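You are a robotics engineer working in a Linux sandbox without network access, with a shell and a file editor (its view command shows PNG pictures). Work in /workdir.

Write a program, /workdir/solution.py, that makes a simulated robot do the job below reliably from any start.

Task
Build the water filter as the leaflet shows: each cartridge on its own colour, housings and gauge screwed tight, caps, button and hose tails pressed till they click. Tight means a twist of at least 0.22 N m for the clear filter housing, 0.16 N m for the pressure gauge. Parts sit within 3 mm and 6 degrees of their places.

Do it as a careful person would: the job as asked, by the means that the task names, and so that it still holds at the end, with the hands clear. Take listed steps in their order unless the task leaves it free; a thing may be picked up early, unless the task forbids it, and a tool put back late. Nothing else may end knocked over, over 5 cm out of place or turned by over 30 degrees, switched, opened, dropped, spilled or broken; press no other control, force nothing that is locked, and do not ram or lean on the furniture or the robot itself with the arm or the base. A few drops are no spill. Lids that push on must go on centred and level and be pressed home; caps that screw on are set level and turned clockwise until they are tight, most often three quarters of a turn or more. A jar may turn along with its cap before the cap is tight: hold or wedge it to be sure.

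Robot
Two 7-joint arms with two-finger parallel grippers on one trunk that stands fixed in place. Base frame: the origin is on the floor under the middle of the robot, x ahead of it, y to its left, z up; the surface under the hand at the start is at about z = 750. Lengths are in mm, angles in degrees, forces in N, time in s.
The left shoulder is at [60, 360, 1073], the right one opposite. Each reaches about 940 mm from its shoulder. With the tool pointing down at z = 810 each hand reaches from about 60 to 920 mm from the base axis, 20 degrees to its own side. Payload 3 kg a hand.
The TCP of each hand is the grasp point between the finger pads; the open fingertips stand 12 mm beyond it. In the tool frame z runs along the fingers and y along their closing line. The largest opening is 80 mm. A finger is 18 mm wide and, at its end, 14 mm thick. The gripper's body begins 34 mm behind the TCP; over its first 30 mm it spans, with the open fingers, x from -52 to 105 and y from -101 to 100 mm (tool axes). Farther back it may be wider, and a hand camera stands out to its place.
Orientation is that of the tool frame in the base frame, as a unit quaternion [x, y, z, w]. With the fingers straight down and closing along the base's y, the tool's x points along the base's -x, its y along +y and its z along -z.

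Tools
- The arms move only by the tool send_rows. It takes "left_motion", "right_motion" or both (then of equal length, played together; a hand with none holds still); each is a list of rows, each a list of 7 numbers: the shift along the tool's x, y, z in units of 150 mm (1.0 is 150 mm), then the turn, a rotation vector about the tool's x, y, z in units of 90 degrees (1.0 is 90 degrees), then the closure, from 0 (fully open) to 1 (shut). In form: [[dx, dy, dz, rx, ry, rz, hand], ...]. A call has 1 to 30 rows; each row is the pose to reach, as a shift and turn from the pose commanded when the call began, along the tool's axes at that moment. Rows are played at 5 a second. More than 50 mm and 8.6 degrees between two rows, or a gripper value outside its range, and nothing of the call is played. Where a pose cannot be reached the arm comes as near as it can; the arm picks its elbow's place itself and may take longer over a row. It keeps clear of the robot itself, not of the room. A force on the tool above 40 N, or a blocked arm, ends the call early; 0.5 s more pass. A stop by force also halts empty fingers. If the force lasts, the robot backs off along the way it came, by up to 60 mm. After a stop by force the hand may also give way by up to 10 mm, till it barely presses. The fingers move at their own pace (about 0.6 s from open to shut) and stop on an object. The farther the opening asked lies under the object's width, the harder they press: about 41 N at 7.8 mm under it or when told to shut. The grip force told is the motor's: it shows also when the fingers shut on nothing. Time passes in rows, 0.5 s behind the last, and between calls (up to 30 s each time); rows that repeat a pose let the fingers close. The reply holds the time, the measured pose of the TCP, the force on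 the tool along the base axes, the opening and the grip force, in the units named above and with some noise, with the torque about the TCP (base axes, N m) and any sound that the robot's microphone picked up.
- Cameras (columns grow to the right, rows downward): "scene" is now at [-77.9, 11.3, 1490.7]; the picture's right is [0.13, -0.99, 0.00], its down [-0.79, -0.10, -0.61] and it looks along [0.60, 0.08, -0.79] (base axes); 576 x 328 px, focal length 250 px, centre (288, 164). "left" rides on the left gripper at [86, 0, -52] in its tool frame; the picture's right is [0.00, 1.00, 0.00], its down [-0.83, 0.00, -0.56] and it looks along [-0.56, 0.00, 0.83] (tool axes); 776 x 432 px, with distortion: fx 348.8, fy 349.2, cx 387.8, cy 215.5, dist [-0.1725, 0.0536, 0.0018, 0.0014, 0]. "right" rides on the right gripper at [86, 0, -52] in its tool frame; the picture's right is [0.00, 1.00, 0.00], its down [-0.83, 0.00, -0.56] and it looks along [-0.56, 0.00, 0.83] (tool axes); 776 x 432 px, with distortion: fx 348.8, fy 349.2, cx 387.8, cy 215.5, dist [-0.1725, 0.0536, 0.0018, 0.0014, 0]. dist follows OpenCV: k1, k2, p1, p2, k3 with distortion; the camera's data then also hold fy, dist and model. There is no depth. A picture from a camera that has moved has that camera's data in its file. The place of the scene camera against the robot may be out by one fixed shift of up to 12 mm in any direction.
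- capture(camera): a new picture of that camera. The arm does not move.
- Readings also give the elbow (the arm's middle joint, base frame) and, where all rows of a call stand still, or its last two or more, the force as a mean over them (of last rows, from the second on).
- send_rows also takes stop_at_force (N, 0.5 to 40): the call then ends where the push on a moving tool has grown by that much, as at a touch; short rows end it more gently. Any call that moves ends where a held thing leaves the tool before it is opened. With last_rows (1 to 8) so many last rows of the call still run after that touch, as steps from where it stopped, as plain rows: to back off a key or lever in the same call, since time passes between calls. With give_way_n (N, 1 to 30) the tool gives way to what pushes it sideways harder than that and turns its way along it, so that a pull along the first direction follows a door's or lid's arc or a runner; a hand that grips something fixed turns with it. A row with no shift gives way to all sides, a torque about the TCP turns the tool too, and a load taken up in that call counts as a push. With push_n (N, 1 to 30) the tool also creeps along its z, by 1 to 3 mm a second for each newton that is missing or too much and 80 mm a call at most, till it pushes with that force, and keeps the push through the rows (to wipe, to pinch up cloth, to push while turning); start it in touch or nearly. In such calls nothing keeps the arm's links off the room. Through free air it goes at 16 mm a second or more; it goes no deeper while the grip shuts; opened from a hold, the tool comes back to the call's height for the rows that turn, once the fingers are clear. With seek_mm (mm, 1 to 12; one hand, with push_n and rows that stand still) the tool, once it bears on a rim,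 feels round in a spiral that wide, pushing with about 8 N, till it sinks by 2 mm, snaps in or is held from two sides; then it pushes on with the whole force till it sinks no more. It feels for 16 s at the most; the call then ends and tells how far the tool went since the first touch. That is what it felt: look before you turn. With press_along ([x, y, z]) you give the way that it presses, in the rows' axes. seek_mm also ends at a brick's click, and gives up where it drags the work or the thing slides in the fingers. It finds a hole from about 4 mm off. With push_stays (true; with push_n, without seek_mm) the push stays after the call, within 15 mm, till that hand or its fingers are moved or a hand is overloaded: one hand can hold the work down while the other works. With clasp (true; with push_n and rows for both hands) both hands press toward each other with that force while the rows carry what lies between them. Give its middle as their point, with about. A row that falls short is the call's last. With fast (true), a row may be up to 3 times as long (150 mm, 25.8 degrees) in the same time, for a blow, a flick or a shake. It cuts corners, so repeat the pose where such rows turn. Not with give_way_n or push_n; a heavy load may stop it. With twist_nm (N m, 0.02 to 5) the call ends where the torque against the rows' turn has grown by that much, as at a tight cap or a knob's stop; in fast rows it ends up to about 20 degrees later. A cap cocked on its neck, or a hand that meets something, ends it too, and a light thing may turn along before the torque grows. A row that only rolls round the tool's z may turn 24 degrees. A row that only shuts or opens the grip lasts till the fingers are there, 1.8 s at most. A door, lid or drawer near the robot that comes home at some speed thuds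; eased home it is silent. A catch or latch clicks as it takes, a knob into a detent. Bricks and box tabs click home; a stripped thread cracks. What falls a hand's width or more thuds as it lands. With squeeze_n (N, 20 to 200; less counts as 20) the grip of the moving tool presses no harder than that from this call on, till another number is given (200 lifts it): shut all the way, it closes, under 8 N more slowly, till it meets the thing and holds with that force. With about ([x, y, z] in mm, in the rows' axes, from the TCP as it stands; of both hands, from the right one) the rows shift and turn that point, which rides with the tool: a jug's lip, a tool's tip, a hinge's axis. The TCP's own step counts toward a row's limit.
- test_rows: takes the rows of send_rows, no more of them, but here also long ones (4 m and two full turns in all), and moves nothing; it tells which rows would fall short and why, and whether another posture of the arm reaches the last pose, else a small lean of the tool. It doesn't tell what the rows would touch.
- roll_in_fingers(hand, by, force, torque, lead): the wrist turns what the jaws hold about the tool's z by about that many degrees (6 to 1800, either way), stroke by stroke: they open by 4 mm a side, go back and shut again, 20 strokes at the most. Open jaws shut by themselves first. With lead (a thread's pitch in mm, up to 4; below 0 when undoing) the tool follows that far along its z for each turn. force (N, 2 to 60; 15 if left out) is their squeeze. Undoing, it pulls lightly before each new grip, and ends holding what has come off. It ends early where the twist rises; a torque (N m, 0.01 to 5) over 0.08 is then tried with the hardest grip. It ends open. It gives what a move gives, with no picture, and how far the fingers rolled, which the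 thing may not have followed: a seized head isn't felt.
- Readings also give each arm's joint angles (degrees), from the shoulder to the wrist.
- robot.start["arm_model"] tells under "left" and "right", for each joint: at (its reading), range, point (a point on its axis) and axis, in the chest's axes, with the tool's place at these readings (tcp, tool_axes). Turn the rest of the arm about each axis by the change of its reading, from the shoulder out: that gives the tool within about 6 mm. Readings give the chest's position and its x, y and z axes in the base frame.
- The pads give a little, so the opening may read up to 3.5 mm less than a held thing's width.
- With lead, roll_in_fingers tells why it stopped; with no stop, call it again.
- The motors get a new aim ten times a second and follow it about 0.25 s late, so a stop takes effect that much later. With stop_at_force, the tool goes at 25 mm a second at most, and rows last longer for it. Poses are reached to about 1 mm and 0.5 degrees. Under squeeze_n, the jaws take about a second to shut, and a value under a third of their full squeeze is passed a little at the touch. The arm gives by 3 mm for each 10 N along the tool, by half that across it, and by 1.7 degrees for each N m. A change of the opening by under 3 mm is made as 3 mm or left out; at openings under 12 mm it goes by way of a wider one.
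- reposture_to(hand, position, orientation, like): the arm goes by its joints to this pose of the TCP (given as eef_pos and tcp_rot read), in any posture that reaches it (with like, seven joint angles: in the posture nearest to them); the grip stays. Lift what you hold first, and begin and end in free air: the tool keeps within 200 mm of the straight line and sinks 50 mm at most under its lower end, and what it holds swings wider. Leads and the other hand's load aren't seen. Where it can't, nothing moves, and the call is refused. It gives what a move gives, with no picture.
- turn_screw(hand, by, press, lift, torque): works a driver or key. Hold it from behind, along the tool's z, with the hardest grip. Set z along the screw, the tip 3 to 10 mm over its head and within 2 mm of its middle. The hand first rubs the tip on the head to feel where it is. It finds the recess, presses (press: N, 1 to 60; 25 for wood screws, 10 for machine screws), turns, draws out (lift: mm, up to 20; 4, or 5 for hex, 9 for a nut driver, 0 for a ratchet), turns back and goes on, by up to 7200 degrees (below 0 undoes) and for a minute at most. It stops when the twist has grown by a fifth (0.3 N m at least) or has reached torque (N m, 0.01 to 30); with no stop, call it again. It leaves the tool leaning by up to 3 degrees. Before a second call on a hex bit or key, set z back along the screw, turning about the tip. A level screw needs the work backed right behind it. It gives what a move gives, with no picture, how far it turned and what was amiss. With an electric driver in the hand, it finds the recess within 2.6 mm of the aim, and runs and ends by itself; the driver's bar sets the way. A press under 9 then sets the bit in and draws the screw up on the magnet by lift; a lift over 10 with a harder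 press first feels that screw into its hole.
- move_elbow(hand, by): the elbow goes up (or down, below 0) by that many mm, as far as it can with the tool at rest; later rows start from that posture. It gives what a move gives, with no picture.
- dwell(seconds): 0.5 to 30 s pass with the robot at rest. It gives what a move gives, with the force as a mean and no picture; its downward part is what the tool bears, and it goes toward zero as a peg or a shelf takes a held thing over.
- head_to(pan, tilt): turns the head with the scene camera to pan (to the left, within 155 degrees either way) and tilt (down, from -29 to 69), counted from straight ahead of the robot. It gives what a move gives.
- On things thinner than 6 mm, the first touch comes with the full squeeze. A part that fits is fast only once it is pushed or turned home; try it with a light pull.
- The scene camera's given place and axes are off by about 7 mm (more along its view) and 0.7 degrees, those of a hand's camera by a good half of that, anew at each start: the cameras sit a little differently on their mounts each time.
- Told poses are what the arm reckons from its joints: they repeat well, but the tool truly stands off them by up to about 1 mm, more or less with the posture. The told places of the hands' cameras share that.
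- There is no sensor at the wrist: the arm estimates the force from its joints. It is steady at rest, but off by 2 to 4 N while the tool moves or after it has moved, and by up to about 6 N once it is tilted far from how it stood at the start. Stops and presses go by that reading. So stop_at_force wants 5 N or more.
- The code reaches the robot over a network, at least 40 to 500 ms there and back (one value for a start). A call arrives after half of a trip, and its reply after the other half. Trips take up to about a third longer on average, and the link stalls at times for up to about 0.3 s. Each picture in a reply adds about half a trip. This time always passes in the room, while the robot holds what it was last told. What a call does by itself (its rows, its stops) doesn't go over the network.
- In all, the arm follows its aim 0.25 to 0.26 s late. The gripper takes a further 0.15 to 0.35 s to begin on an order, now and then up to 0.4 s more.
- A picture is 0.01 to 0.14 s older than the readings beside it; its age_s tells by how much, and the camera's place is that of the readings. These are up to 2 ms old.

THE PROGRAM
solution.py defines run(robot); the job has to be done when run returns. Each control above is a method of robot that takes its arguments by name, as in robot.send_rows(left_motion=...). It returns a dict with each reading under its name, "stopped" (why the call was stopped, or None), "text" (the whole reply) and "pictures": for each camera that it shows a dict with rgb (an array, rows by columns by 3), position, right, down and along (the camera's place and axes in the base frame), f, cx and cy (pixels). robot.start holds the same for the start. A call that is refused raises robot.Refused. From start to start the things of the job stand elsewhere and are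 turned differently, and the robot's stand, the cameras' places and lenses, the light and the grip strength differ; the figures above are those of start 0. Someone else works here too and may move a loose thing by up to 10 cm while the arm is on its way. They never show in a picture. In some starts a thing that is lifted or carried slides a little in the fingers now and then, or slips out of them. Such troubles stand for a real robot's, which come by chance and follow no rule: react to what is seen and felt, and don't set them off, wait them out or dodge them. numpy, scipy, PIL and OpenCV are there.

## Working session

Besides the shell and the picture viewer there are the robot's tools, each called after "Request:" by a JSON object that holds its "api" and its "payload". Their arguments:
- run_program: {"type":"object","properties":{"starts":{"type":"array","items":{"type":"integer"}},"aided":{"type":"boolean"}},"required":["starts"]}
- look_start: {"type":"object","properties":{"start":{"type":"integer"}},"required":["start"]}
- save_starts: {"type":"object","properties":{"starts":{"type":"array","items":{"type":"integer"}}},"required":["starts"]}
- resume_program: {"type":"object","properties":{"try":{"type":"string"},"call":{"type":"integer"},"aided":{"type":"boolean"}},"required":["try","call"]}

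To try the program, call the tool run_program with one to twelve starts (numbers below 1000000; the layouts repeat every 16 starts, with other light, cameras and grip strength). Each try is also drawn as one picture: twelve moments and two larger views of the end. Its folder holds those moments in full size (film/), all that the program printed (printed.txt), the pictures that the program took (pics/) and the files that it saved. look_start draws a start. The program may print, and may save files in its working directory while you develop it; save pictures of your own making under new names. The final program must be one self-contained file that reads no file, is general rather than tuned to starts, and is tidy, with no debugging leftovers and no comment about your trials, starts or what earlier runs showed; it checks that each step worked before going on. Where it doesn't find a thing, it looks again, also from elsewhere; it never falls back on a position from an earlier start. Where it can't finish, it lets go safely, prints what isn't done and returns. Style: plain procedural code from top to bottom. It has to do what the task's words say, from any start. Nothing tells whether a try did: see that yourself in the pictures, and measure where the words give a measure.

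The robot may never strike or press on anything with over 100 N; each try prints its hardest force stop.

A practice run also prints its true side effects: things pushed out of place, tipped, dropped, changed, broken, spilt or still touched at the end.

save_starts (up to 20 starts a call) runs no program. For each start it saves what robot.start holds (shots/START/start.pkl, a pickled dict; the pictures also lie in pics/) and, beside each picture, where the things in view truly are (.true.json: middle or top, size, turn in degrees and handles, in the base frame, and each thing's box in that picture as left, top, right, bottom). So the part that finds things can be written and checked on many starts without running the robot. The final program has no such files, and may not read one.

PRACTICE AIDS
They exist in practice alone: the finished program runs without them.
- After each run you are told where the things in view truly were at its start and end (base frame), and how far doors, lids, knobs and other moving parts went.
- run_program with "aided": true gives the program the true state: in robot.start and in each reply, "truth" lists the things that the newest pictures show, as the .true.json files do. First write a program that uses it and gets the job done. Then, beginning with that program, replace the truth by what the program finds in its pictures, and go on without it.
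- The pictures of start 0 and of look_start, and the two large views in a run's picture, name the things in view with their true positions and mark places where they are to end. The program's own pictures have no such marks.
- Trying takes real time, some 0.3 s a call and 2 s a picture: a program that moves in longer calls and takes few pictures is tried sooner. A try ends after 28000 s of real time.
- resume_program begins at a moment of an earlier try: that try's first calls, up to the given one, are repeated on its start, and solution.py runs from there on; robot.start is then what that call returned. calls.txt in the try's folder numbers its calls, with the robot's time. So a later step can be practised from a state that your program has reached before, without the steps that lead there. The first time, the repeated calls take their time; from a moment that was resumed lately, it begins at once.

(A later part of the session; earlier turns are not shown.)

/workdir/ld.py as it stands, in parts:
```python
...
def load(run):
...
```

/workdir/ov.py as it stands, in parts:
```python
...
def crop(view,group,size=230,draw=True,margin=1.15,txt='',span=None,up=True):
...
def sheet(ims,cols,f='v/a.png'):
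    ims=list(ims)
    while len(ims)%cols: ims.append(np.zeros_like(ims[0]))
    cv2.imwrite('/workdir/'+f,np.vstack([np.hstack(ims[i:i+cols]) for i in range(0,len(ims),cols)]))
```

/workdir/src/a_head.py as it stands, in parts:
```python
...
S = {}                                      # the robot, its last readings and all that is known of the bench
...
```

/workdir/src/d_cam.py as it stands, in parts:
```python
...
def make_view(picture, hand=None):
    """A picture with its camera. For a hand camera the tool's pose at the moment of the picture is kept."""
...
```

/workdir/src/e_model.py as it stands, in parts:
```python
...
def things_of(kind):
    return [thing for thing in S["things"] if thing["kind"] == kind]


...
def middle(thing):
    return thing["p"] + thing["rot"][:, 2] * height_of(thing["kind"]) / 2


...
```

```bash
cd /workdir; cut -c1-210 runs/018_start131/log.txt | sed -n '30,175p'
```

```text
#30 sen t=65.9 rt=55  R13 [381.7 -160.0 1036.3] F[1.4 -1.0 0.2] T-0.01 o80.0 q3=33 q7=-45 
#31 capture right
#32 sen t=69.4 rt=58  R13 [541.1 -368.6 1038.6] F[1.0 0.0 0.4] T0.13 o80.0 q3=24 q7=-80 
#33 capture right
#34 sen t=73.1 rt=62  R14 [331.1 -562.9 1047.5] F[-0.7 1.4 -0.3] T0.23 o80.0 q3=8 q7=-71 
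#35 capture right
  fit base  0.80/592 moved [-0.0, -0.0, 0.0] 0.0d ERR[0.3 0.6 0.1] tilt 0/0
STOCK base[528 75 790]t0s0.80; ring[589 -297 772]t0s0.83; ring[405 -298 772]t0s0.81; ring[497 -298 772]t0s0.81; cap[364 -193 764]t0s0.75; cap[420 -60 764]t0s0.77; cap[722 -227 757]t0s0.94; orange[413 142 810]t0
PLAN #35 t=73.1 button>button: right end button [366.0, 200.0, 765.0] tilt 0 cost 12 mount
#36 sen t=110.7 rt=287  R30 [366.3 199.3 894.5] F[1.1 -1.7 -1.5] T0.09 o34.0 q3=39 q7=-11 
#37 sen t=112.1 rt=288  R4 [365.7 200.1 835.2] F[1.9 1.2 -0.5] T0.09 o34.0 q3=36 q7=-8 
#38 capture right
  fit button  0.90/19 moved [0.7, 0.5, 0.6] 0.4d ERR[0.8 -0.2 0.1] tilt 0/0
#39 sen t=115.7 rt=292 stop_=7 R13 [366.7 200.9 776.1] F[0.8 -0.1 0.7] T0.08 o34.0 q3=31 q7=-6 
#40 sen t=116.9 rt=294 squee=200 R1 [366.9 200.7 775.2] F[1.2 -0.8 1.3] T0.09 o18.8 q3=31 q7=-6 
#41 capture right
  fit button right 0.52/3 moved [0.2, 1.3, 0.1] 0.0d ERR[0.1 1.5 -2.4] tilt 0/0
#42 sen t=118.5 rt=297  R4 [366.7 201.1 795.9] F[1.8 -0.8 -1.3] T0.01 o18.8 q3=33 q7=-7 
#43 sen t=122.2 rt=301  R14 [485.0 31.5 847.6] F[0.8 -2.3 -1.1] T0.15 o18.8 q3=36 q7=-29 
#44 capture right
  fit base  0.73/84 moved [0.5, 0.3, 0.7] 0.1d ERR[0.7 0.9 0.8] tilt 0/0
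  fit button right 0.52/2 moved [-0.0, -0.1, 0.8] 0.2d 2 2 -5 ERR[0.1 2.2 -1.2] tilt 1/1
#45 sen t=124.7 rt=305 stop_=7 R7 [485.2 32.3 821.2] F[1.2 -0.8 -0.6] T0.1 o18.8 q3=33 q7=-26 
#46 capture right
  fit base  0.70/63 moved [-0.1, -0.2, -0.0] 0.0d ERR[0.7 0.7 0.8] tilt 0/0
  fit button right 0.47/2 moved [0.0, -0.2, -0.4] 0.1d 2 3 -5 ERR[0.4 1.8 -2.0] tilt 0/0
#47 sen t=127.5 rt=311 stop_=7 R9 [484.6 32.4 806.7] F[-1.6 1.3 1.2] T0.08 o18.8 q3=32 q7=-26 
  height button 31.03 aside [0.1, 0.7, -0.0] clicked False
#48 sen t=129.2 rt=314 push_=9 R5 [484.6 32.6 804.8] F[0.1 0.5 8.4] T0.19 o18.8 q3=32 q7=-26 
  height button 29.14 aside [-0.0, 0.9, 0.0] clicked False
#49 sen t=130.8 rt=317 push_=15 R5 [484.4 33.0 803.6] F[-2.0 -1.7 15.0] T0.17 o18.8 q3=32 q7=-26  heard: snap
  height button 27.94 aside [-0.1, 1.3, 0.0] clicked True
#50 sen t=132.2 rt=319  R2 [484.8 31.7 802.3] F[0.9 -1.3 0.6] T0.12 o30.8 q3=31 q7=-26 
#51 sen t=133.8 rt=320  R5 [485.5 31.9 862.3] F[1.1 -0.6 -1.0] T0.01 o30.8 q3=37 q7=-30 
#52 capture right
  fit base  0.81/109 moved [0.0, 0.0, 0.2] 0.0d ERR[0.7 0.7 1.0] tilt 0/0
  fit button  0.83/17 moved [0.0, -0.4, -0.6] 1.1d 17 17 ERR[0.9 -0.4 0.6] tilt 1/0
seated button True [0.0, -0.4, -0.6] 1.14
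PLAN #52 t=133.8 tail>in: right side tail [386.0, 26.0, 765.0] tilt 99 cost 23 mount
#53 sen t=138.2 rt=325  R13 [395.0 23.6 832.4] F[0.4 -0.7 0.4] T0.01 o30.8 q3=46 q7=-64 
#54 capture right
  fit tail  0.38/8 moved [-0.2, -0.3, 1.2] 3.0d ERR[0.1 0.9 -0.2] tilt 101/100
#55 sen t=141.6 rt=329 stop_=7 R13 [395.8 23.8 772.5] F[0.9 -1.4 -0.4] T0.13 o30.8 q3=36 q7=-57 
#56 sen t=142.9 rt=331 squee=200 R1 [395.8 23.8 772.5] F[0.8 -1.5 -0.5] T0.12 o21.5 q3=36 q7=-57 
#57 sen t=144.1 rt=332 squee=200 R1 [395.8 23.8 772.5] F[0.8 -1.5 -0.5] T0.12 o29.5 q3=36 q7=-57 
TROUBLE #57 the fingers did not get the tail
#58 sen t=145.3 rt=333  R3 [395.6 23.4 822.3] F[1.4 -0.9 -1.4] T0.05 o29.5 q3=43 q7=-62 
#59 sen t=151.4 rt=336  R22 [353.8 7.2 1006.2] F[-0.7 0.0 -1.4] T0.09 o80.0 q3=39 q7=16 
#60 capture right
#61 sen t=155.6 rt=340  R16 [395.9 -10.5 1006.0] F[-0.2 0.0 0.4] T0.04 o80.0 q3=38 q7=-47 
#62 capture right
#63 sen t=159.8 rt=344  R16 [424.0 25.7 1006.3] F[-0.3 -2.2 2.1] T0.16 o80.0 q3=34 q7=-119 
#64 capture right
  fit base  0.87/473 moved [-0.2, 0.3, -0.1] 0.1d ERR[0.5 1.0 0.9] tilt 0/0
  fit cap  0.82/60 moved [0.1, 0.7, -0.2] 1.9d ERR[0.7 0.2 -0.2] tilt 2/0
  fit orange  0.95/166 moved [0.7, 0.6, 0.3] 0.2d ERR[0.7 -0.0 0.2] tilt 0/0
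  fit gauge  0.47/26 moved [1.8, 2.1, 0.0] 4.7d ERR[1.6 1.2 0.5] tilt 5/0
  fit tail  0.66/57 moved [0.6, 1.0, -1.2] 2.0d ERR[0.5 0.6 -0.9] tilt 99/100
  fit tail  0.61/45 moved [0.8, 0.9, 2.8] 4.9d ERR[0.3 1.4 -0.4] tilt 97/100
  fit pin  0.71/10 moved [0.4, 0.6, 0.2] 1.5d 
  fit pin  0.56/2 moved [1.2, -0.3, -0.1] 0.7d 
STOCK base[528 75 791]t0s0.87; ring[589 -297 772]t0s0.83; ring[405 -298 772]t0s0.81; ring[497 -298 772]t0s0.81; cap[364 -193 764]t0s0.75; cap[420 -60 764]t0s0.83; cap[722 -227 757]t0s0.94; orange[414 143 810]t0
PLAN #64 t=159.8 tail>in: left side tail [387.0, 27.0, 765.0] tilt 99 cost 22 mount
#65 sen t=169.4 rt=353  R30 [298.7 -519.4 1119.9] F[1.4 -0.8 0.7] T0.18 o80.0 q3=4 q7=-37 
#66 sen t=170.4 rt=354  R2 [299.0 -519.3 1119.8] F[1.6 -0.8 0.6] T0.18 o80.0 q3=4 q7=-37 
#67 sen t=178.0 rt=358  L30 [444.1 93.5 878.9] F[-0.1 -0.9 -1.0] T-0.05 o31.5 q3=4 q7=-156 
#68 sen t=180.1 rt=359  L7 [395.9 25.0 831.9] F[-0.6 -1.3 -2.0] T0.06 o31.5 q3=11 q7=-172 
#69 capture left
  fit tail  0.41/9 moved [-1.8, 0.0, 0.7] 0.9d ERR[-1.2 0.7 -0.4] tilt 100/100
#70 sen t=183.6 rt=363 stop_=7 L13 [394.5 24.2 771.7] F[-2.4 -0.6 -0.2] T0.09 o31.5 q3=8 q7=-168 
#71 sen t=184.8 rt=364 squee=200 L1 [394.5 24.2 771.6] F[-2.3 -0.6 -0.2] T0.13 o21.0 q3=8 q7=-168 
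#72 sen t=186.3 rt=366 squee=200 L1 [394.5 24.2 771.6] F[-2.4 -0.6 -0.3] T0.12 o29.0 q3=8 q7=-168 
TROUBLE #72 the fingers did not get the tail
#73 sen t=187.6 rt=367  L3 [394.4 24.3 822.0] F[-2.2 -1.8 -1.5] T-0.03 o29.0 q3=12 q7=-171 
#74 sen t=191.7 rt=369  L12 [424.4 27.4 1005.8] F[-0.1 -1.6 0.1] T0.09 o80.0 q3=9 q7=-123 
#75 capture left
#76 sen t=195.9 rt=374  L16 [395.9 62.9 1004.9] F[1.4 -1.0 -0.8] T0.03 o80.0 q3=16 q7=-52 
#77 capture left
#78 sen t=200.0 rt=378  L16 [353.6 44.8 1005.5] F[-1.3 1.5 -0.7] T0.07 o80.0 q3=18 q7=12 
#79 capture left
  fit base  0.79/421 moved [-1.4, -0.5, -0.2] 0.3d ERR[-0.8 0.4 0.7] tilt 0/0
  fit cap  0.75/58 moved [-1.0, 0.3, 0.3] 2.7d ERR[-0.3 0.2 0.3] tilt 3/0
  fit orange  0.92/131 moved [-1.1, -0.7, 0.6] 0.2d ERR[-0.4 -0.7 0.5] tilt 0/0
  fit gauge  0.29/14 moved [-0.1, 1.5, -0.2] 5.3d ERR[0.3 0.7 0.2] tilt 5/0
  fit tail  0.62/49 moved [0.4, -1.1, 0.7] 2.7d ERR[0.4 0.4 0.5] tilt 99/100
  fit tail  0.61/43 moved [-0.9, -0.9, 0.9] 0.4d ERR[-0.6 0.5 0.7] tilt 97/100
  fit pin  0.79/25 moved [-0.7, -1.2, 0.7] 1.7d 
  fit pin  0.64/8 moved [-1.7, 0.3, -1.3] 1.1d 
STOCK base[527 74 790]t0s0.79; ring[589 -297 772]t0s0.83; ring[405 -298 772]t0s0.81; ring[497 -298 772]t0s0.81; cap[364 -193 764]t0s0.75; cap[419 -60 764]t0s0.75; cap[722 -227 757]t0s0.94; orange[413 142 810]t0
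PLAN #79 t=200.0 tail>in: left side tail [385.0, 26.0, 766.0] tilt 99 cost 21 mount
#80 sen t=210.6 rt=388  L30 [394.6 23.3 837.7] F[-0.8 -0.9 -0.1] T-0.06 o32.5 q3=20 q7=-165 
#81 sen t=212.0 rt=389  L4 [394.7 23.4 832.8] F[-1.3 -0.9 1.2] T-0.11 o32.5 q3=21 q7=-170 
#82 capture left
  fit tail  0.44/12 moved [-0.0, 0.1, 0.7] 1.3d ERR[0.3 0.3 0.9] tilt 100/100
#83 sen t=215.7 rt=393 stop_=7 L13 [395.1 23.6 773.9] F[1.0 -1.3 -0.4] T0.09 o32.5 q3=13 q7=-164 
#84 sen t=216.9 rt=395 squee=200 L1 [395.1 23.7 773.8] F[1.1 -1.2 -0.4] T0.1 o21.5 q3=13 q7=-164 
#85 sen t=218.4 rt=397 squee=200 L1 [395.0 23.7 773.8] F[1.1 -1.2 -0.5] T0.09 o29.5 q3=13 q7=-164 
TROUBLE #85 the fingers did not get the tail
#86 sen t=219.7 rt=398  L3 [394.3 23.6 823.3] F[1.4 0.0 -0.6] T-0.04 o29.5 q3=19 q7=-168 
#87 sen t=224.2 rt=401  L13 [423.3 27.4 1005.2] F[1.0 -2.3 -0.9] T0.01 o80.0 q3=17 q7=-124 
#88 capture left
#89 sen t=228.3 rt=406  L16 [394.9 63.0 1005.3] F[0.6 -0.7 0.4] T0.11 o80.0 q3=23 q7=-53 
#90 capture left
#91 sen t=232.4 rt=410  L16 [353.0 44.7 1005.0] F[1.1 1.0 -2.0] T0.1 o80.0 q3=25 q7=11 
#92 capture left
  fit base  0.78/404 moved [0.2, -0.1, -0.2] 0.2d ERR[-0.7 0.4 0.6] tilt 0/0
  fit cap  0.74/57 moved [-0.1, 0.3, -0.1] 2.4d ERR[-0.5 -0.1 -0.1] tilt 2/0
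  fit orange  0.92/135 moved [-0.1, 0.1, 0.1] 0.1d ERR[-0.5 -0.8 0.1] tilt 0/0
  fit tail  0.60/47 moved [-0.0, 0.1, -1.3] 1.1d ERR[-0.7 -0.5 -0.0] tilt 99/100
  fit tail  0.60/42 moved [-0.1, -0.0, -0.6] 0.7d ERR[-0.7 0.6 -0.1] tilt 97/100
  fit pin  0.81/26 moved [-0.2, 0.1, -0.4] 1.1d 
  fit pin  0.70/11 moved [-0.2, -0.2, -0.8] 2.0d 
STOCK base[527 74 790]t0s0.78; ring[589 -297 772]t0s0.83; ring[405 -298 772]t0s0.81; ring[497 -298 772]t0s0.81; cap[364 -193 764]t0s0.75; cap[419 -60 764]t0s0.73; cap[722 -227 757]t0s0.94; orange[413 142 810]t0
PLAN #92 t=232.4 tail>in: left side tail [385.0, 27.0, 766.0] tilt 99 cost 21 mount
#93 sen t=243.6 rt=424  L30 [394.6 23.6 837.4] F[-0.8 -1.6 -1.1] T0.03 o32.5 q3=29 q7=-160 
#94 sen t=245.0 rt=425  L4 [394.7 23.7 832.9] F[-0.4 -2.2 -0.7] T-0.02 o32.5 q3=27 q7=-167 
#95 capture left
  fit tail  0.45/12 moved [-0.0, 0.5, 0.8] 1.0d ERR[-0.7 -0.1 0.5] tilt 100/100
#96 sen t=248.5 rt=429 stop_=7 L13 [395.1 24.0 773.2] F[-0.6 -1.4 -0.8] T0.03 o32.5 q3=19 q7=-159 
#97 sen t=249.8 rt=430 squee=200 L1 [395.0 24.0 773.1] F[-0.4 -1.4 -0.8] T0.04 o21.2 q3=19 q7=-159 
#98 sen t=251.3 rt=432 squee=200 L1 [395.0 24.0 773.1] F[-0.4 -1.4 -0.8] T0.03 o29.2 q3=19 q7=-159 
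TROUBLE #98 the fingers did not get the tail
#99 sen t=252.5 rt=433  L3 [394.4 24.0 823.1] F[-0.9 -2.7 -1.6] T-0.04 o29.2 q3=27 q7=-164 
#100 sen t=256.6 rt=435  L13 [422.9 26.5 1005.0] F[-1.4 -2.4 1.6] T0.11 o80.0 q3=24 q7=-126 
#101 capture left
#102 sen t=260.7 rt=439  L16 [395.0 63.1 1005.5] F[-0.5 -1.3 0.3] T-0.01 o80.0 q3=31 q7=-54 
#103 capture left
#104 sen t=264.9 rt=443  L16 [354.0 44.9 1005.2] F[-0.2 -2.4 -0.6] T-0.11 o80.0 q3=33 q7=10 
#105 capture left
  fit base  0.79/409 moved [-0.1, 0.0, 0.0] 0.2d ERR[-0.8 0.5 0.6] tilt 0/0
  fit cap  0.76/59 moved [0.0, 0.6, 0.3] 2.7d ERR[-0.5 0.1 0.2] tilt 3/0
  fit orange  0.92/132 moved [-0.1, -0.1, 0.5] 0.1d ERR[-0.4 -0.8 0.4] tilt 0/0
  fit tail  0.59/45 moved [0.1, -0.1, -0.0] 0.6d ERR[0.3 -0.4 0.5] tilt 100/100
  fit tail  0.58/41 moved [-0.3, 0.0, 0.2] 1.1d ERR[-0.9 0.5 0.4] tilt 96/100
  fit pin  0.77/24 moved [0.1, -0.1, 0.0] 0.9d 
  fit pin  0.74/12 moved [-0.1, -0.0, 0.2] 1.9d 
STOCK base[527 74 790]t0s0.79; ring[589 -297 772]t0s0.83; ring[405 -298 772]t0s0.81; ring[497 -298 772]t0s0.81; cap[364 -193 764]t0s0.75; cap[419 -60 764]t0s0.73; cap[722 -227 757]t0s0.94; orange[413 142 810]t0
PLAN #105 t=264.9 tail>in: left side tail [385.0, 27.0, 767.0] tilt 100 cost 22 mount
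#106 sen t=275.8 rt=453  L30 [394.6 23.7 838.4] F[-1.8 -0.6 -0.4] T0.14 o32.2 q3=34 q7=-158 
#107 sen t=277.3 rt=454  L4 [394.9 23.9 832.9] F[-0.6 -0.6 -0.5] T0.02 o32.2 q3=34 q7=-162 
#108 capture left
  fit tail  0.42/10 moved [0.0, 0.3, 0.7] 0.5d ERR[0.4 -0.1 1.1] tilt 101/100
#109 sen t=280.8 rt=458 stop_=7 L13 [394.7 24.3 773.2] F[-0.4 0.8 -1.6] T-0.07 o32.2 q3=25 q7=-154 
#110 sen t=282.0 rt=459 squee=200 L1 [395.1 24.4 773.4] F[-0.3 0.8 -1.3] T-0.04 o21.2 q3=25 q7=-154 
#111 sen t=283.6 rt=461 squee=200 L1 [395.1 24.3 773.4] F[-0.4 0.6 -1.4] T-0.02 o29.2 q3=25 q7=-154 
TROUBLE #111 the fingers did not get the tail
```

```bash
cd /workdir; cat > lg.sh <<'E'
#!/bin/bash
# lg.sh run from to : log lines between call numbers, shortened
f=$(ls -d /workdir/runs/*_start$1 | tail -1)/log.txt
awk -v a=$2 -v b=$3 '/^#/{n=substr($1,2)+0} n>=a&&n<=b' $f | grep -v "capture\|fit pin" | sed -E 's/ rt=[0-9]+//; s/, /,/g; s/ q3=-?[0-9]+//; s/ sen / /' | cut -c1-${4:-190}
E
chmod +x lg.sh; for s in 130 133 136 137 139; do echo == $s; grep -h "^PLAN\|^TROUBLE\|^seated\|CRASH" runs/018_start$s/log.txt | cut -c1-120; done
```

```text
== 130
PLAN #35 t=72.2 button>button: left end button [429.0, 169.0, 765.0] tilt 0 cost 11 mount
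TROUBLE #41 the fingers did not get the button
PLAN #48 t=133.3 button>button: left end button [423.0, 98.0, 765.0] tilt 0 cost 17 mount
seated button True [-0.5, -0.1, -0.4] 0.08
PLAN #64 t=161.4 tail>in: left side tail [416.0, -134.0, 765.0] tilt 99 cost 9 mount
seated tail True [0.6, 0.0, 0.8] 0.97
PLAN #96 t=235.9 tail>out: right side tail [357.0, 279.0, 766.0] tilt 98 cost 11 mount
seated tail True [-0.1, -2.5, 4.5] 8.17
TROUBLE #126 the tail does not sit at its place
PLAN #133 t=315.7 tail>out: right other tail [481.0, -92.0, 812.0] tilt 16 cost 42 STAGE
TROUBLE #145 the right hand was stopped on its way
TROUBLE #146 the tail has slipped out of the fingers
TROUBLE #191 the base is not to be seen
TROUBLE #200 send_rows was refused: row 10 steps farther than a row can; nothing moved
TROUBLE #249 the base is not to be seen
== 133
PLAN #35 t=79.3 button>button: right end button [331.0, -7.0, 765.0] tilt 0 cost 0 mount
seated button True [-0.7, -0.0, -0.4] 1.92
PLAN #51 t=138.6 tail>in: right side tail [333.0, 117.0, 764.0] tilt 98 cost 10 mount
TROUBLE #54 the tail is not where it was
PLAN #62 t=169.1 tail>in: right side tail [333.0, 117.0, 765.0] tilt 99 cost 10 mount
TROUBLE #64 the tail is not where it was
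PLAN #72 t=197.3 tail>in: right side tail [333.0, 117.0, 765.0] tilt 99 cost 10 mount
seated tail True [-0.0, 0.3, -0.2] 1.3
PLAN #102 t=270.0 tail>out: right other tail [331.0, 189.0, 765.0] tilt 99 cost 53 STAGE
PLAN #115 t=308.8 tail>out: right side tail [340.0, -35.0, 766.0] tilt 102 cost 7 mount
seated tail True [0.4, -0.9, 3.6] 4.57
TROUBLE #146 the tail does not sit at its place
PLAN #153 t=398.2 tail>out: right other tail [463.0, -62.0, 813.0] tilt 11 cost 42 STAGE
PLAN #157 t=413.5 tail>out: right end tail [462.0, -62.0, 813.0] tilt 0 cost 0 mount
TROUBLE #165 the tail has slipped out of the fingers
TROUBLE #211 the tail is not to be seen
TROUBLE #257 the tail is not to be seen
TROUBLE #266 send_rows was refused: row 10 steps farther than a row can; nothing moved
TROUBLE #315 the tail is not to be seen
== 136
PLAN #35 t=72.5 button>button: right end button [392.0, -64.0, 765.0] tilt 0 cost 1 mount
seated button True [-0.5, 0.1, -0.6] 0.5
PLAN #50 t=126.8 tail>in: right side tail [334.0, 344.0, 761.0] tilt 82 cost 16 mount
TROUBLE #54 the fingers do not get down beside the tail
PLAN #62 t=160.6 tail>in: right side tail [333.0, 346.0, 761.0] tilt 81 cost 16 mount
TROUBLE #66 the fingers do not get down beside the tail
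PLAN #74 t=195.0 tail>in: right side tail [333.0, 346.0, 761.0] tilt 84 cost 16 mount
TROUBLE #78 the fingers do not get down beside the tail
PLAN #86 t=229.9 tail>in: right side tail [333.0, 346.0, 760.0] tilt 83 cost 17 mount
TROUBLE #90 the fingers do not get down beside the tail
PLAN #98 t=264.5 tail>in: right side tail [333.0, 346.0, 761.0] tilt 82 cost 17 mount
TROUBLE #102 the fingers do not get down beside the tail
PLAN #110 t=298.6 tail>in: right side tail [333.0, 346.0, 760.0] tilt 81 cost 17 mount
TROUBLE #114 the fingers do not get down beside the tail
== 137
PLAN #35 t=83.3 button>button: right end white [399.0, 203.0, 810.0] tilt 0 cost 4 STAGE
TROUBLE #42 the right hand was stopped on its way
PLAN #53 t=160.5 button>button: right end button [351.0, 174.0, 765.0] tilt 0 cost 4 mount
seated button True [0.2, -0.5, -0.8] 1.1
PLAN #68 t=191.9 tail>in: left end housing [494.0, 287.0, 833.0] tilt 0 cost 1 STAGE
PLAN #79 t=224.9 tail>in: left side tail [388.0, -40.0, 766.0] tilt 96 cost 9 mount
TROUBLE #82 the tail is not where it was
PLAN #89 t=250.3 tail>in: left side tail [389.0, -40.0, 765.0] tilt 98 cost 9 mount
TROUBLE #91 the tail is not where it was
PLAN #98 t=275.6 tail>in: left side tail [389.0, -41.0, 764.0] tilt 97 cost 9 mount
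TROUBLE #125 the tail does not go home
PLAN #136 t=381.7 tail>in: right end tail [671.0, -320.0, 768.0] tilt 0 cost 0 mount
seated tail True [-0.7, 0.9, -0.3] 1.16
PLAN #155 t=425.3 tail>out: right end orange [421.0, 276.0, 810.0] tilt 0 cost 5 STAGE
PLAN #165 t=451.9 tail>out: right side tail [377.0, 251.0, 767.0] tilt 98 cost 21 mount
TROUBLE #168 the tail is not where it was
PLAN #176 t=485.4 tail>out: right side tail [377.0, 251.0, 767.0] tilt 97 cost 22 mount
seated tail True [-0.0, -2.0, 4.0] 6.94
TROUBLE #206 the tail does not sit at its place
PLAN #213 t=576.2 tail>out: left other tail [488.0, 4.0, 812.0] tilt 13 cost 41 STAGE
TROUBLE #215 the tail is not where it was
PLAN #222 t=601.2 tail>out: left other tail [489.0, 5.0, 814.0] tilt 14 cost 41 STAGE
TROUBLE #224 the tail is not where it was
PLAN #231 t=625.9 tail>out: left other tail [490.0, 6.0, 817.0] tilt 18 cost 41 STAGE
PLAN #233 t=634.0 tail>out: left end tail [487.0, 3.0, 817.0] tilt 0 cost 0 mount
PLAN #235 t=639.5 tail>out: left other tail [483.0, 2.0, 817.0] tilt 14 cost 40 STAGE
TROUBLE #237 the tail is not where it was
PLAN #245 t=663.9 tail>out: left other tail [483.0, 4.0, 817.0] tilt 20 cost 41 STAGE
TROUBLE #247 the tail is not where it was
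== 139
PLAN #35 t=71.8 button>button: left end button [362.0, -111.0, 765.0] tilt 0 cost 4 mount
seated button True [-0.5, 0.2, -0.2] 2.45
PLAN #52 t=134.8 tail>in: left side tail [381.0, -21.0, 766.0] tilt 97 cost 21 mount
seated tail True [-0.3, 0.3, -0.6] 2.09
PLAN #83 t=203.2 tail>out: left other tail [341.0, -161.0, 761.0] tilt 110 cost 62 STAGE
PLAN #97 t=239.8 tail>out: right side tail [384.0, -80.0, 768.0] tilt 111 cost 21 mount
TROUBLE #104 the fingers did not get the tail
PLAN #111 t=276.1 tail>out: right side tail [384.0, -81.0, 766.0] tilt 100 cost 21 mount
TROUBLE #116 the fingers did not get the tail
PLAN #123 t=303.9 tail>out: right side tail [386.0, -80.0, 766.0] tilt 101 cost 21 mount
TROUBLE #128 the fingers did not get the tail
PLAN #135 t=332.4 tail>out: right side tail [387.0, -80.0, 766.0] tilt 99 cost 21 mount
TROUBLE #140 the fingers did not get the tail
PLAN #147 t=360.7 tail>out: right side tail [387.0, -80.0, 765.0] tilt 100 cost 21 mount
TROUBLE #152 the fingers did not get the tail
PLAN #159 t=388.3 tail>out: right side tail [388.0, -79.0, 766.0] tilt 101 cost 17 mount
seated tail True [-0.2, 1.2, -0.4] 1.95
PLAN #190 t=455.9 gauge>gauge: left end gauge [410.0, 37.0, 771.0] tilt 0 cost 4 mount
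seated gauge True [0.1, -0.1, -0.5] 0.85
PLAN #260 t=602.6 ring>white: right end ring [590.0, -415.0, 772.0] tilt 0 cost 7 mount
TROUBLE #279 the base is not where it was
TROUBLE #323 the base is not to be seen
TROUBLE #369 the base is not to be seen
TROUBLE #415 the base is not to be seen
TROUBLE #424 send_rows was refused: row 10 steps farther than a row can; nothing moved
TROUBLE #473 the base is not to be seen
```

```bash
cd /workdir; ./lg.sh 130 38 48; echo ...; ./lg.sh 130 96 147
```

```text
  fit button  0.92/20 moved [0.7,1.9,0.0] 1.3d ERR[-1.2 1.1 -0.5] tilt 1/0
#39 t=114.5 stop_=7 L14 [429.8 171.5 775.7] F[0.0 -1.4 1.0] T0.04 o34.2 q7=63 
#40 t=115.7 squee=200 L1 [429.9 171.4 775.7] F[0.2 -1.5 1.0] T0.04 o0.0 q7=63 
#41 t=117.1 squee=200 L1 [429.9 171.4 775.7] F[0.2 -1.6 0.9] T0.05 o30.9 q7=63 
TROUBLE #41 the fingers did not get the button
#42 t=118.3  L3 [429.5 170.9 825.3] F[1.7 -0.9 -0.4] T-0.22 o30.9 q7=53 
#43 t=124.7  L24 [438.8 206.1 1006.3] F[2.0 -1.7 -1.5] T-0.13 o79.9 q7=-73 
#45 t=129.0  L17 [396.5 187.8 1006.3] F[0.4 -1.1 -0.3] T-0.2 o79.9 q7=-10 
#47 t=133.3  L17 [402.1 142.0 1006.6] F[1.9 0.4 0.0] T-0.12 o79.9 q7=51 
  fit base  0.71/352 moved [-0.2,-0.9,0.2] 0.1d ERR[-1.2 -0.6 0.6] tilt 1/0
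  fit cap  0.67/34 moved [-0.4,-0.9,-0.4] 0.7d ERR[-1.1 -1.6 0.6] tilt 35/35
  fit orange  0.87/145 moved [0.5,-0.2,-1.1] 0.4d ERR[-1.1 -0.5 -1.2] tilt 0/0
  fit housing  0.71/86 moved [-0.2,0.1,-0.3] 0.1d ERR[-2.2 -1.8 0.2] tilt 91/90
  fit housing  0.42/63 moved [0.0,-0.1,0.2] 0.2d ERR[-1.3 -1.3 2.2] tilt 90/90
  fit white  0.67/44 moved [0.2,-0.2,-0.8] 0.4d ERR[-1.3 -0.6 -0.9] tilt 0/0
  fit button  0.00/-31 moved [0.0,-0.0,-0.0] 0.1d ERR[5.8 71.0 -0.5] tilt 0/0
  fit tail  0.65/49 moved [-0.4,-0.2,-1.6] 0.4d ERR[-1.5 -1.1 0.2] tilt 98/100
STOCK base[524 11 790]t1s0.71; ring[573 -298 772]t0s0.88; ring[389 -296 772]t0s0.85; ring[481 -297 772]t0s0.86; cap[659 -205 757]t0s0.88; cap[443 -177 764]t0s0.82; cap[335 -23 763]t35s0.67; 
PLAN #48 t=133.3 button>button: left end button [423.0,98.0,765.0] tilt 0 cost 17 mount
...
  fit base  0.79/51 moved [-0.4,0.2,0.2] 0.1d ERR[-0.1 0.6 -0.3] tilt 0/0
  fit tail  0.41/7 moved [0.6,0.0,0.8] 1.0d 7 9 ERR[-0.5 -0.8 0.6] tilt 1/0
seated tail True [0.6,0.0,0.8] 0.97
PLAN #96 t=235.9 tail>out: right side tail [357.0,279.0,766.0] tilt 98 cost 11 mount
#97 t=242.0  R20 [346.6 277.8 832.5] F[1.3 1.2 -1.0] T0.05 o31.6 q7=69 
  fit tail  0.41/6 moved [0.8,1.0,2.4] 8.4d ERR[-2.3 0.1 0.1] tilt 106/100
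#99 t=245.7 stop_=7 R14 [347.1 279.3 772.2] F[1.1 0.2 0.8] T0.06 o31.6 q7=69 
#100 t=246.7 squee=200 R1 [347.2 279.4 772.3] F[1.9 0.6 0.5] T0.02 o17.0 q7=69 
  fit tail right 0.34/2 moved [-0.6,0.1,-1.1] 3.8d ERR[-2.7 -0.7 0.1] tilt 102/100
#102 t=248.4  R4 [347.3 279.6 791.4] F[1.2 -0.5 -2.7] T0.06 o17.0 q7=69 
#103 t=255.9  R30 [320.0 105.4 942.5] F[0.3 1.6 -3.7] T0.06 o17.0 q7=-54 
#104 t=260.9  R21 [474.7 0.2 960.4] F[0.3 -3.2 -1.3] T0.11 o17.0 q7=-179 
  fit tail right 0.38/2 moved [0.3,-0.6,0.4] 0.2d 2 3 -4 ERR[0.1 -0.3 -2.0] tilt 0/2
#106 t=267.1  L25 [475.6 3.8 1045.5] F[1.6 -0.5 -1.0] T-0.1 o25.8 q7=-66 
  fit tail right 0.56/14 moved [-0.3,0.7,0.3] 1.7d ERR[-0.5 -0.2 -1.7] tilt 1/2
#108 t=270.6 stop_=7 L13 [475.0 3.2 985.5] F[1.1 -1.0 0.9] T0.1 o25.8 q7=-62 
#109 t=271.8 squee=200 L1 [475.2 3.2 985.7] F[0.9 -1.1 1.1] T0.05 o9.5 q7=-62 
#110 t=273.1 squee=200 R1 [474.6 0.2 960.3] F[0.3 -0.2 -2.5] T-0.33 o33.0 q7=-179 
#111 t=275.1  R7 [443.7 -103.0 937.5] F[-0.4 0.8 -3.0] T-0.14 o33.0 q7=-178 
  fit tail left 0.50/6 moved [0.4,0.5,0.3] 1.3d ERR[-0.4 -0.1 -1.6] tilt 3/2
#113 t=282.1  R30 [300.9 -520.5 1119.9] F[1.1 2.4 -0.3] T-0.02 o33.0 q7=-59 
#114 t=282.9  R1 [300.9 -520.3 1119.8] F[0.7 1.4 -1.7] T-0.04 o33.0 q7=-59 
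#115 rep t=284.9  R0 [300.0 -520.0 1120.3] F[1.2 1.8 0.2] T-0.09 o33.0 q7=-33 
#116 t=287.7  L10 [480.3 -94.7 860.2] F[0.7 0.2 0.2] T-0.01 o9.5 q7=-46 
  fit base  0.73/45 moved [0.2,0.7,-0.0] 0.1d ERR[0.1 1.4 -0.3] tilt 0/0
  fit tail left 0.26/1 moved [0.1,0.2,0.2] 0.5d 1 -3 -5 ERR[0.6 -0.4 -1.8] tilt 1/1
#118 t=290.2 stop_=7 L7 [481.0 -93.0 834.8] F[1.6 -0.6 0.2] T-0.06 o9.5 q7=-46 
  fit base  0.61/31 moved [0.5,0.0,0.0] 0.1d ERR[0.6 1.4 -0.3] tilt 0/0
  fit tail left 0.20/-0 moved [0.1,-0.1,-0.1] 0.1d -0 -4 -5 ERR[0.4 0.1 -2.3] tilt 0/1
#120 t=293.1 stop_=7 L9 [481.3 -94.4 819.1] F[1.9 -4.5 0.7] T0.12 o9.5 q7=-45 
  height tail 30.43 aside [-0.3,-1.1,-0.0] clicked False
#121 t=294.7 push_=9 L5 [481.3 -94.5 818.6] F[1.0 -2.5 9.5] T0.13 o9.5 q7=-45 
  height tail 29.93 aside [-0.2,-1.2,-0.0] clicked False
#122 t=296.4 push_=15 L5 [481.7 -94.7 818.7] F[0.0 -1.2 13.8] T0.14 o9.5 q7=-45 
  height tail 30.03 aside [0.2,-1.4,-0.0] clicked False
#123 t=298.0 push_=22 L5 [481.2 -95.5 817.2] F[-3.2 1.7 20.1] T0.14 o9.5 q7=-45  heard: snap
  height tail 28.53 aside [-0.2,-2.2,-0.0] clicked True
#124 t=299.2  L2 [481.5 -93.6 814.7] F[1.6 0.8 -1.2] T-0.21 o21.6 q7=-45 
#125 t=300.8  L5 [481.9 -91.6 874.3] F[-0.1 0.3 -1.0] T-0.21 o21.6 q7=-47 
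  fit base  0.74/46 moved [-0.5,0.3,0.1] 0.0d ERR[0.2 1.7 -0.3] tilt 0/0
  fit tail  0.50/10 moved [-0.1,-2.5,4.5] 8.2d 7 10 ERR[0.9 2.1 3.7] tilt 8/0
seated tail True [-0.1,-2.5,4.5] 8.17
TROUBLE #126 the tail does not sit at its place
#127 t=302.4  L3 [482.7 -90.2 924.4] F[1.3 -1.3 -1.1] T0.03 o21.6 q7=-50 
#128 t=307.4  L17 [520.5 -91.8 1006.2] F[1.2 0.3 -2.6] T-0.17 o80.1 q7=-113 
#130 t=311.5  L16 [492.2 -55.2 1006.8] F[2.0 -1.0 -0.5] T-0.07 o80.1 q7=-45 
#132 t=315.7  L16 [449.1 -72.3 1005.7] F[2.5 1.3 -1.8] T0.16 o80.1 q7=19 
  fit base  0.82/472 moved [-1.4,-0.7,0.3] 0.2d ERR[-1.2 1.0 -0.0] tilt 0/0
  fit ring  0.70/69 moved [-0.1,0.8,0.2] 4.7d ERR[-0.8 0.7 -0.3] tilt 5/0
  fit ring  0.68/78 moved [-0.1,0.1,0.9] 4.3d ERR[-1.1 -0.4 0.4] tilt 4/0
  fit ring  0.75/83 moved [-0.2,0.8,1.1] 4.7d ERR[-1.0 0.3 0.6] tilt 5/0
  fit cap  0.81/64 moved [-0.5,1.7,-1.3] 2.2d ERR[-1.9 1.1 -1.4] tilt 2/0
  fit cap  0.75/58 moved [-0.3,0.8,-0.4] 1.6d ERR[-0.9 0.7 -0.4] tilt 2/0
  fit cap  0.77/60 moved [-0.0,1.7,0.4] 0.8d ERR[-1.1 0.2 1.0] tilt 35/34
  fit housing  0.39/31 moved [-0.5,1.7,-0.7] 1.9d ERR[-1.6 0.5 4.0] tilt 88/90
  fit gauge  0.75/47 moved [-0.8,1.3,0.8] 1.6d ERR[-2.2 1.1 0.3] tilt 2/0
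  fit tail  0.39/11 moved [-1.2,-1.3,3.3] 8.4d ERR[0.0 3.4 6.4] tilt 16/0
STOCK base[524 13 790]t0s0.82; ring[573 -297 771]t0s0.69; ring[389 -296 771]t0s0.61; ring[481 -297 772]t0s0.69; cap[658 -203 757]t0s0.79; cap[442 -176 764]t0s0.75; cap[335 -21 764]t35s0.77; 
PLAN #133 t=315.7 tail>out: right other tail [481.0,-92.0,812.0] tilt 16 cost 42 STAGE
#134 t=324.4  L28 [300.9 519.8 1120.2] F[2.6 -1.0 -0.5] T-0.12 o80.1 q7=-20 
#135 rep t=325.9  L0 [300.4 519.8 1120.2] F[1.8 0.4 -0.1] T-0.05 o80.1 q7=-33 
#136 t=331.8  R24 [483.8 -70.9 881.8] F[1.6 0.4 1.1] T-0.08 o25.0 q7=-22 
  fit tail  0.36/1 moved [1.8,2.2,-0.1] 4.9d ERR[0.4 5.0 6.5] tilt 14/0
#138 t=335.3 stop_=7 R13 [480.7 -86.6 825.0] F[1.6 0.2 1.6] T0.04 o25.0 q7=-18 
#139 t=336.7 squee=200 R1 [481.2 -87.2 825.4] F[3.2 -1.3 0.2] T-0.01 o9.2 q7=-18 
  fit tail right 0.34/0 moved [0.2,1.1,-0.2] 0.8d ERR[0.7 6.0 6.3] tilt 13/0
#141 t=338.4  R4 [480.0 -85.7 842.4] F[1.8 5.5 -8.5] T-0.12 o9.2 q7=-20 
#142 t=341.9  R11 [535.3 -203.1 824.5] F[-6.6 -7.3 20.1] T-0.06 o9.4 q7=-53 
#143 t=344.1  R8 [535.1 -202.3 1004.7] F[1.9 0.1 -9.8] T0.0 o9.2 q7=-73 
#144 rep t=346.1  R0 [535.0 -200.1 1013.0] F[3.1 3.7 -13.1] T-0.03 o9.2 q7=-71 
#145 t=347.2  R8 [539.2 -205.4 1000.9] F[1.4 0.5 -9.0] T0.03 o8.3 q7=-71 STOP row 3 (right hand): F passed its limit at 40 N; cp is now the measured one
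TROUBLE #145 the right hand was stopped on its way
#146 t=348.3  R3 [539.2 -204.6 1049.9] F[-0.5 0.1 -1.8] T-0.16 o0.0 q7=-71 STOP row 3 (right hand): the held thing left the tool; cp is now the measured one
TROUBLE #146 the tail has slipped out of the fingers
#147 t=349.5  R3 [538.0 -203.9 1100.3] F[-0.4 -1.1 -0.6] T-0.05 o0.0 q7=-72 
```

```bash
cd /workdir; cat >> ld.py <<'E'

def rundir(s): return sorted(glob.glob(f'/workdir/runs/*_start{s}' if '_' not in str(s) else f'/workdir/runs/{s}'))[-1]
def capture(s,n,state=True):
    """view of capture n of start s, with S as it was then"""
    d=pickle.load(open(f'{rundir(s)}/cap/{n}.pkl','rb'))
    if state: S.update(d['S']); S.update(aim={},busy=d['cam'],clicked=False,spot=None)
    keep=S.get('reading'); S['reading']=d['r']
    d['pic']['rgb']=cv2.imdecode(d['pic']['rgb'],1)
    v=make_view(d['pic'],d['cam']);v['n']=n;v['truth']=d['truth'] or [];v['r']=d['r']
    if not state and keep: S['reading']=keep
    return v
def caps(s): return sorted(int(os.path.basename(f)[:-4]) for f in glob.glob(f'{rundir(s)}/cap/*.pkl'))
def nearest(kind,p): return min(things_of(kind),key=lambda t:np.linalg.norm(middle(t)-p))
def true_near(v,thing):
    nm={"base": "filter base", "ring": "sealing ring", "white": "white sed", "black": "black carbon", "orange": "orange resin", "tail": "hose tail", "button": "button", "gauge": "gauge", "cap": "end cap", "housing": "housing"}[thing['kind']]
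    c=[t for t in v['truth'] if nm in t['name']]
    return min(c,key=lambda t:np.linalg.norm(middle(thing)-t['centre'])) if c else None
E
cat > t22.py <<'E'
from ld import *
ims=[]
for s,n in [(130,98),(130,101),(130,105),(130,107),(130,112),(130,117),(130,119),(130,126),(131,54),(131,69),(133,54),(133,64),(137,82),(137,168),(136,53)]:
    try: v=capture(s,n)
    except Exception as e: print(s,n,'no',[c for c in caps(s) if abs(c-n)<4]); continue
    t=nearest('tail',v['tcp'])
    ims.append(np.vstack([crop(v,[t],size=200,draw=False,txt=f'{s} {n}',margin=1.5),crop(v,[t],size=200,margin=1.5)]))
sheet(ims,8)
E
python3 t22.py
```

```text
136 53 no [50, 52]
```

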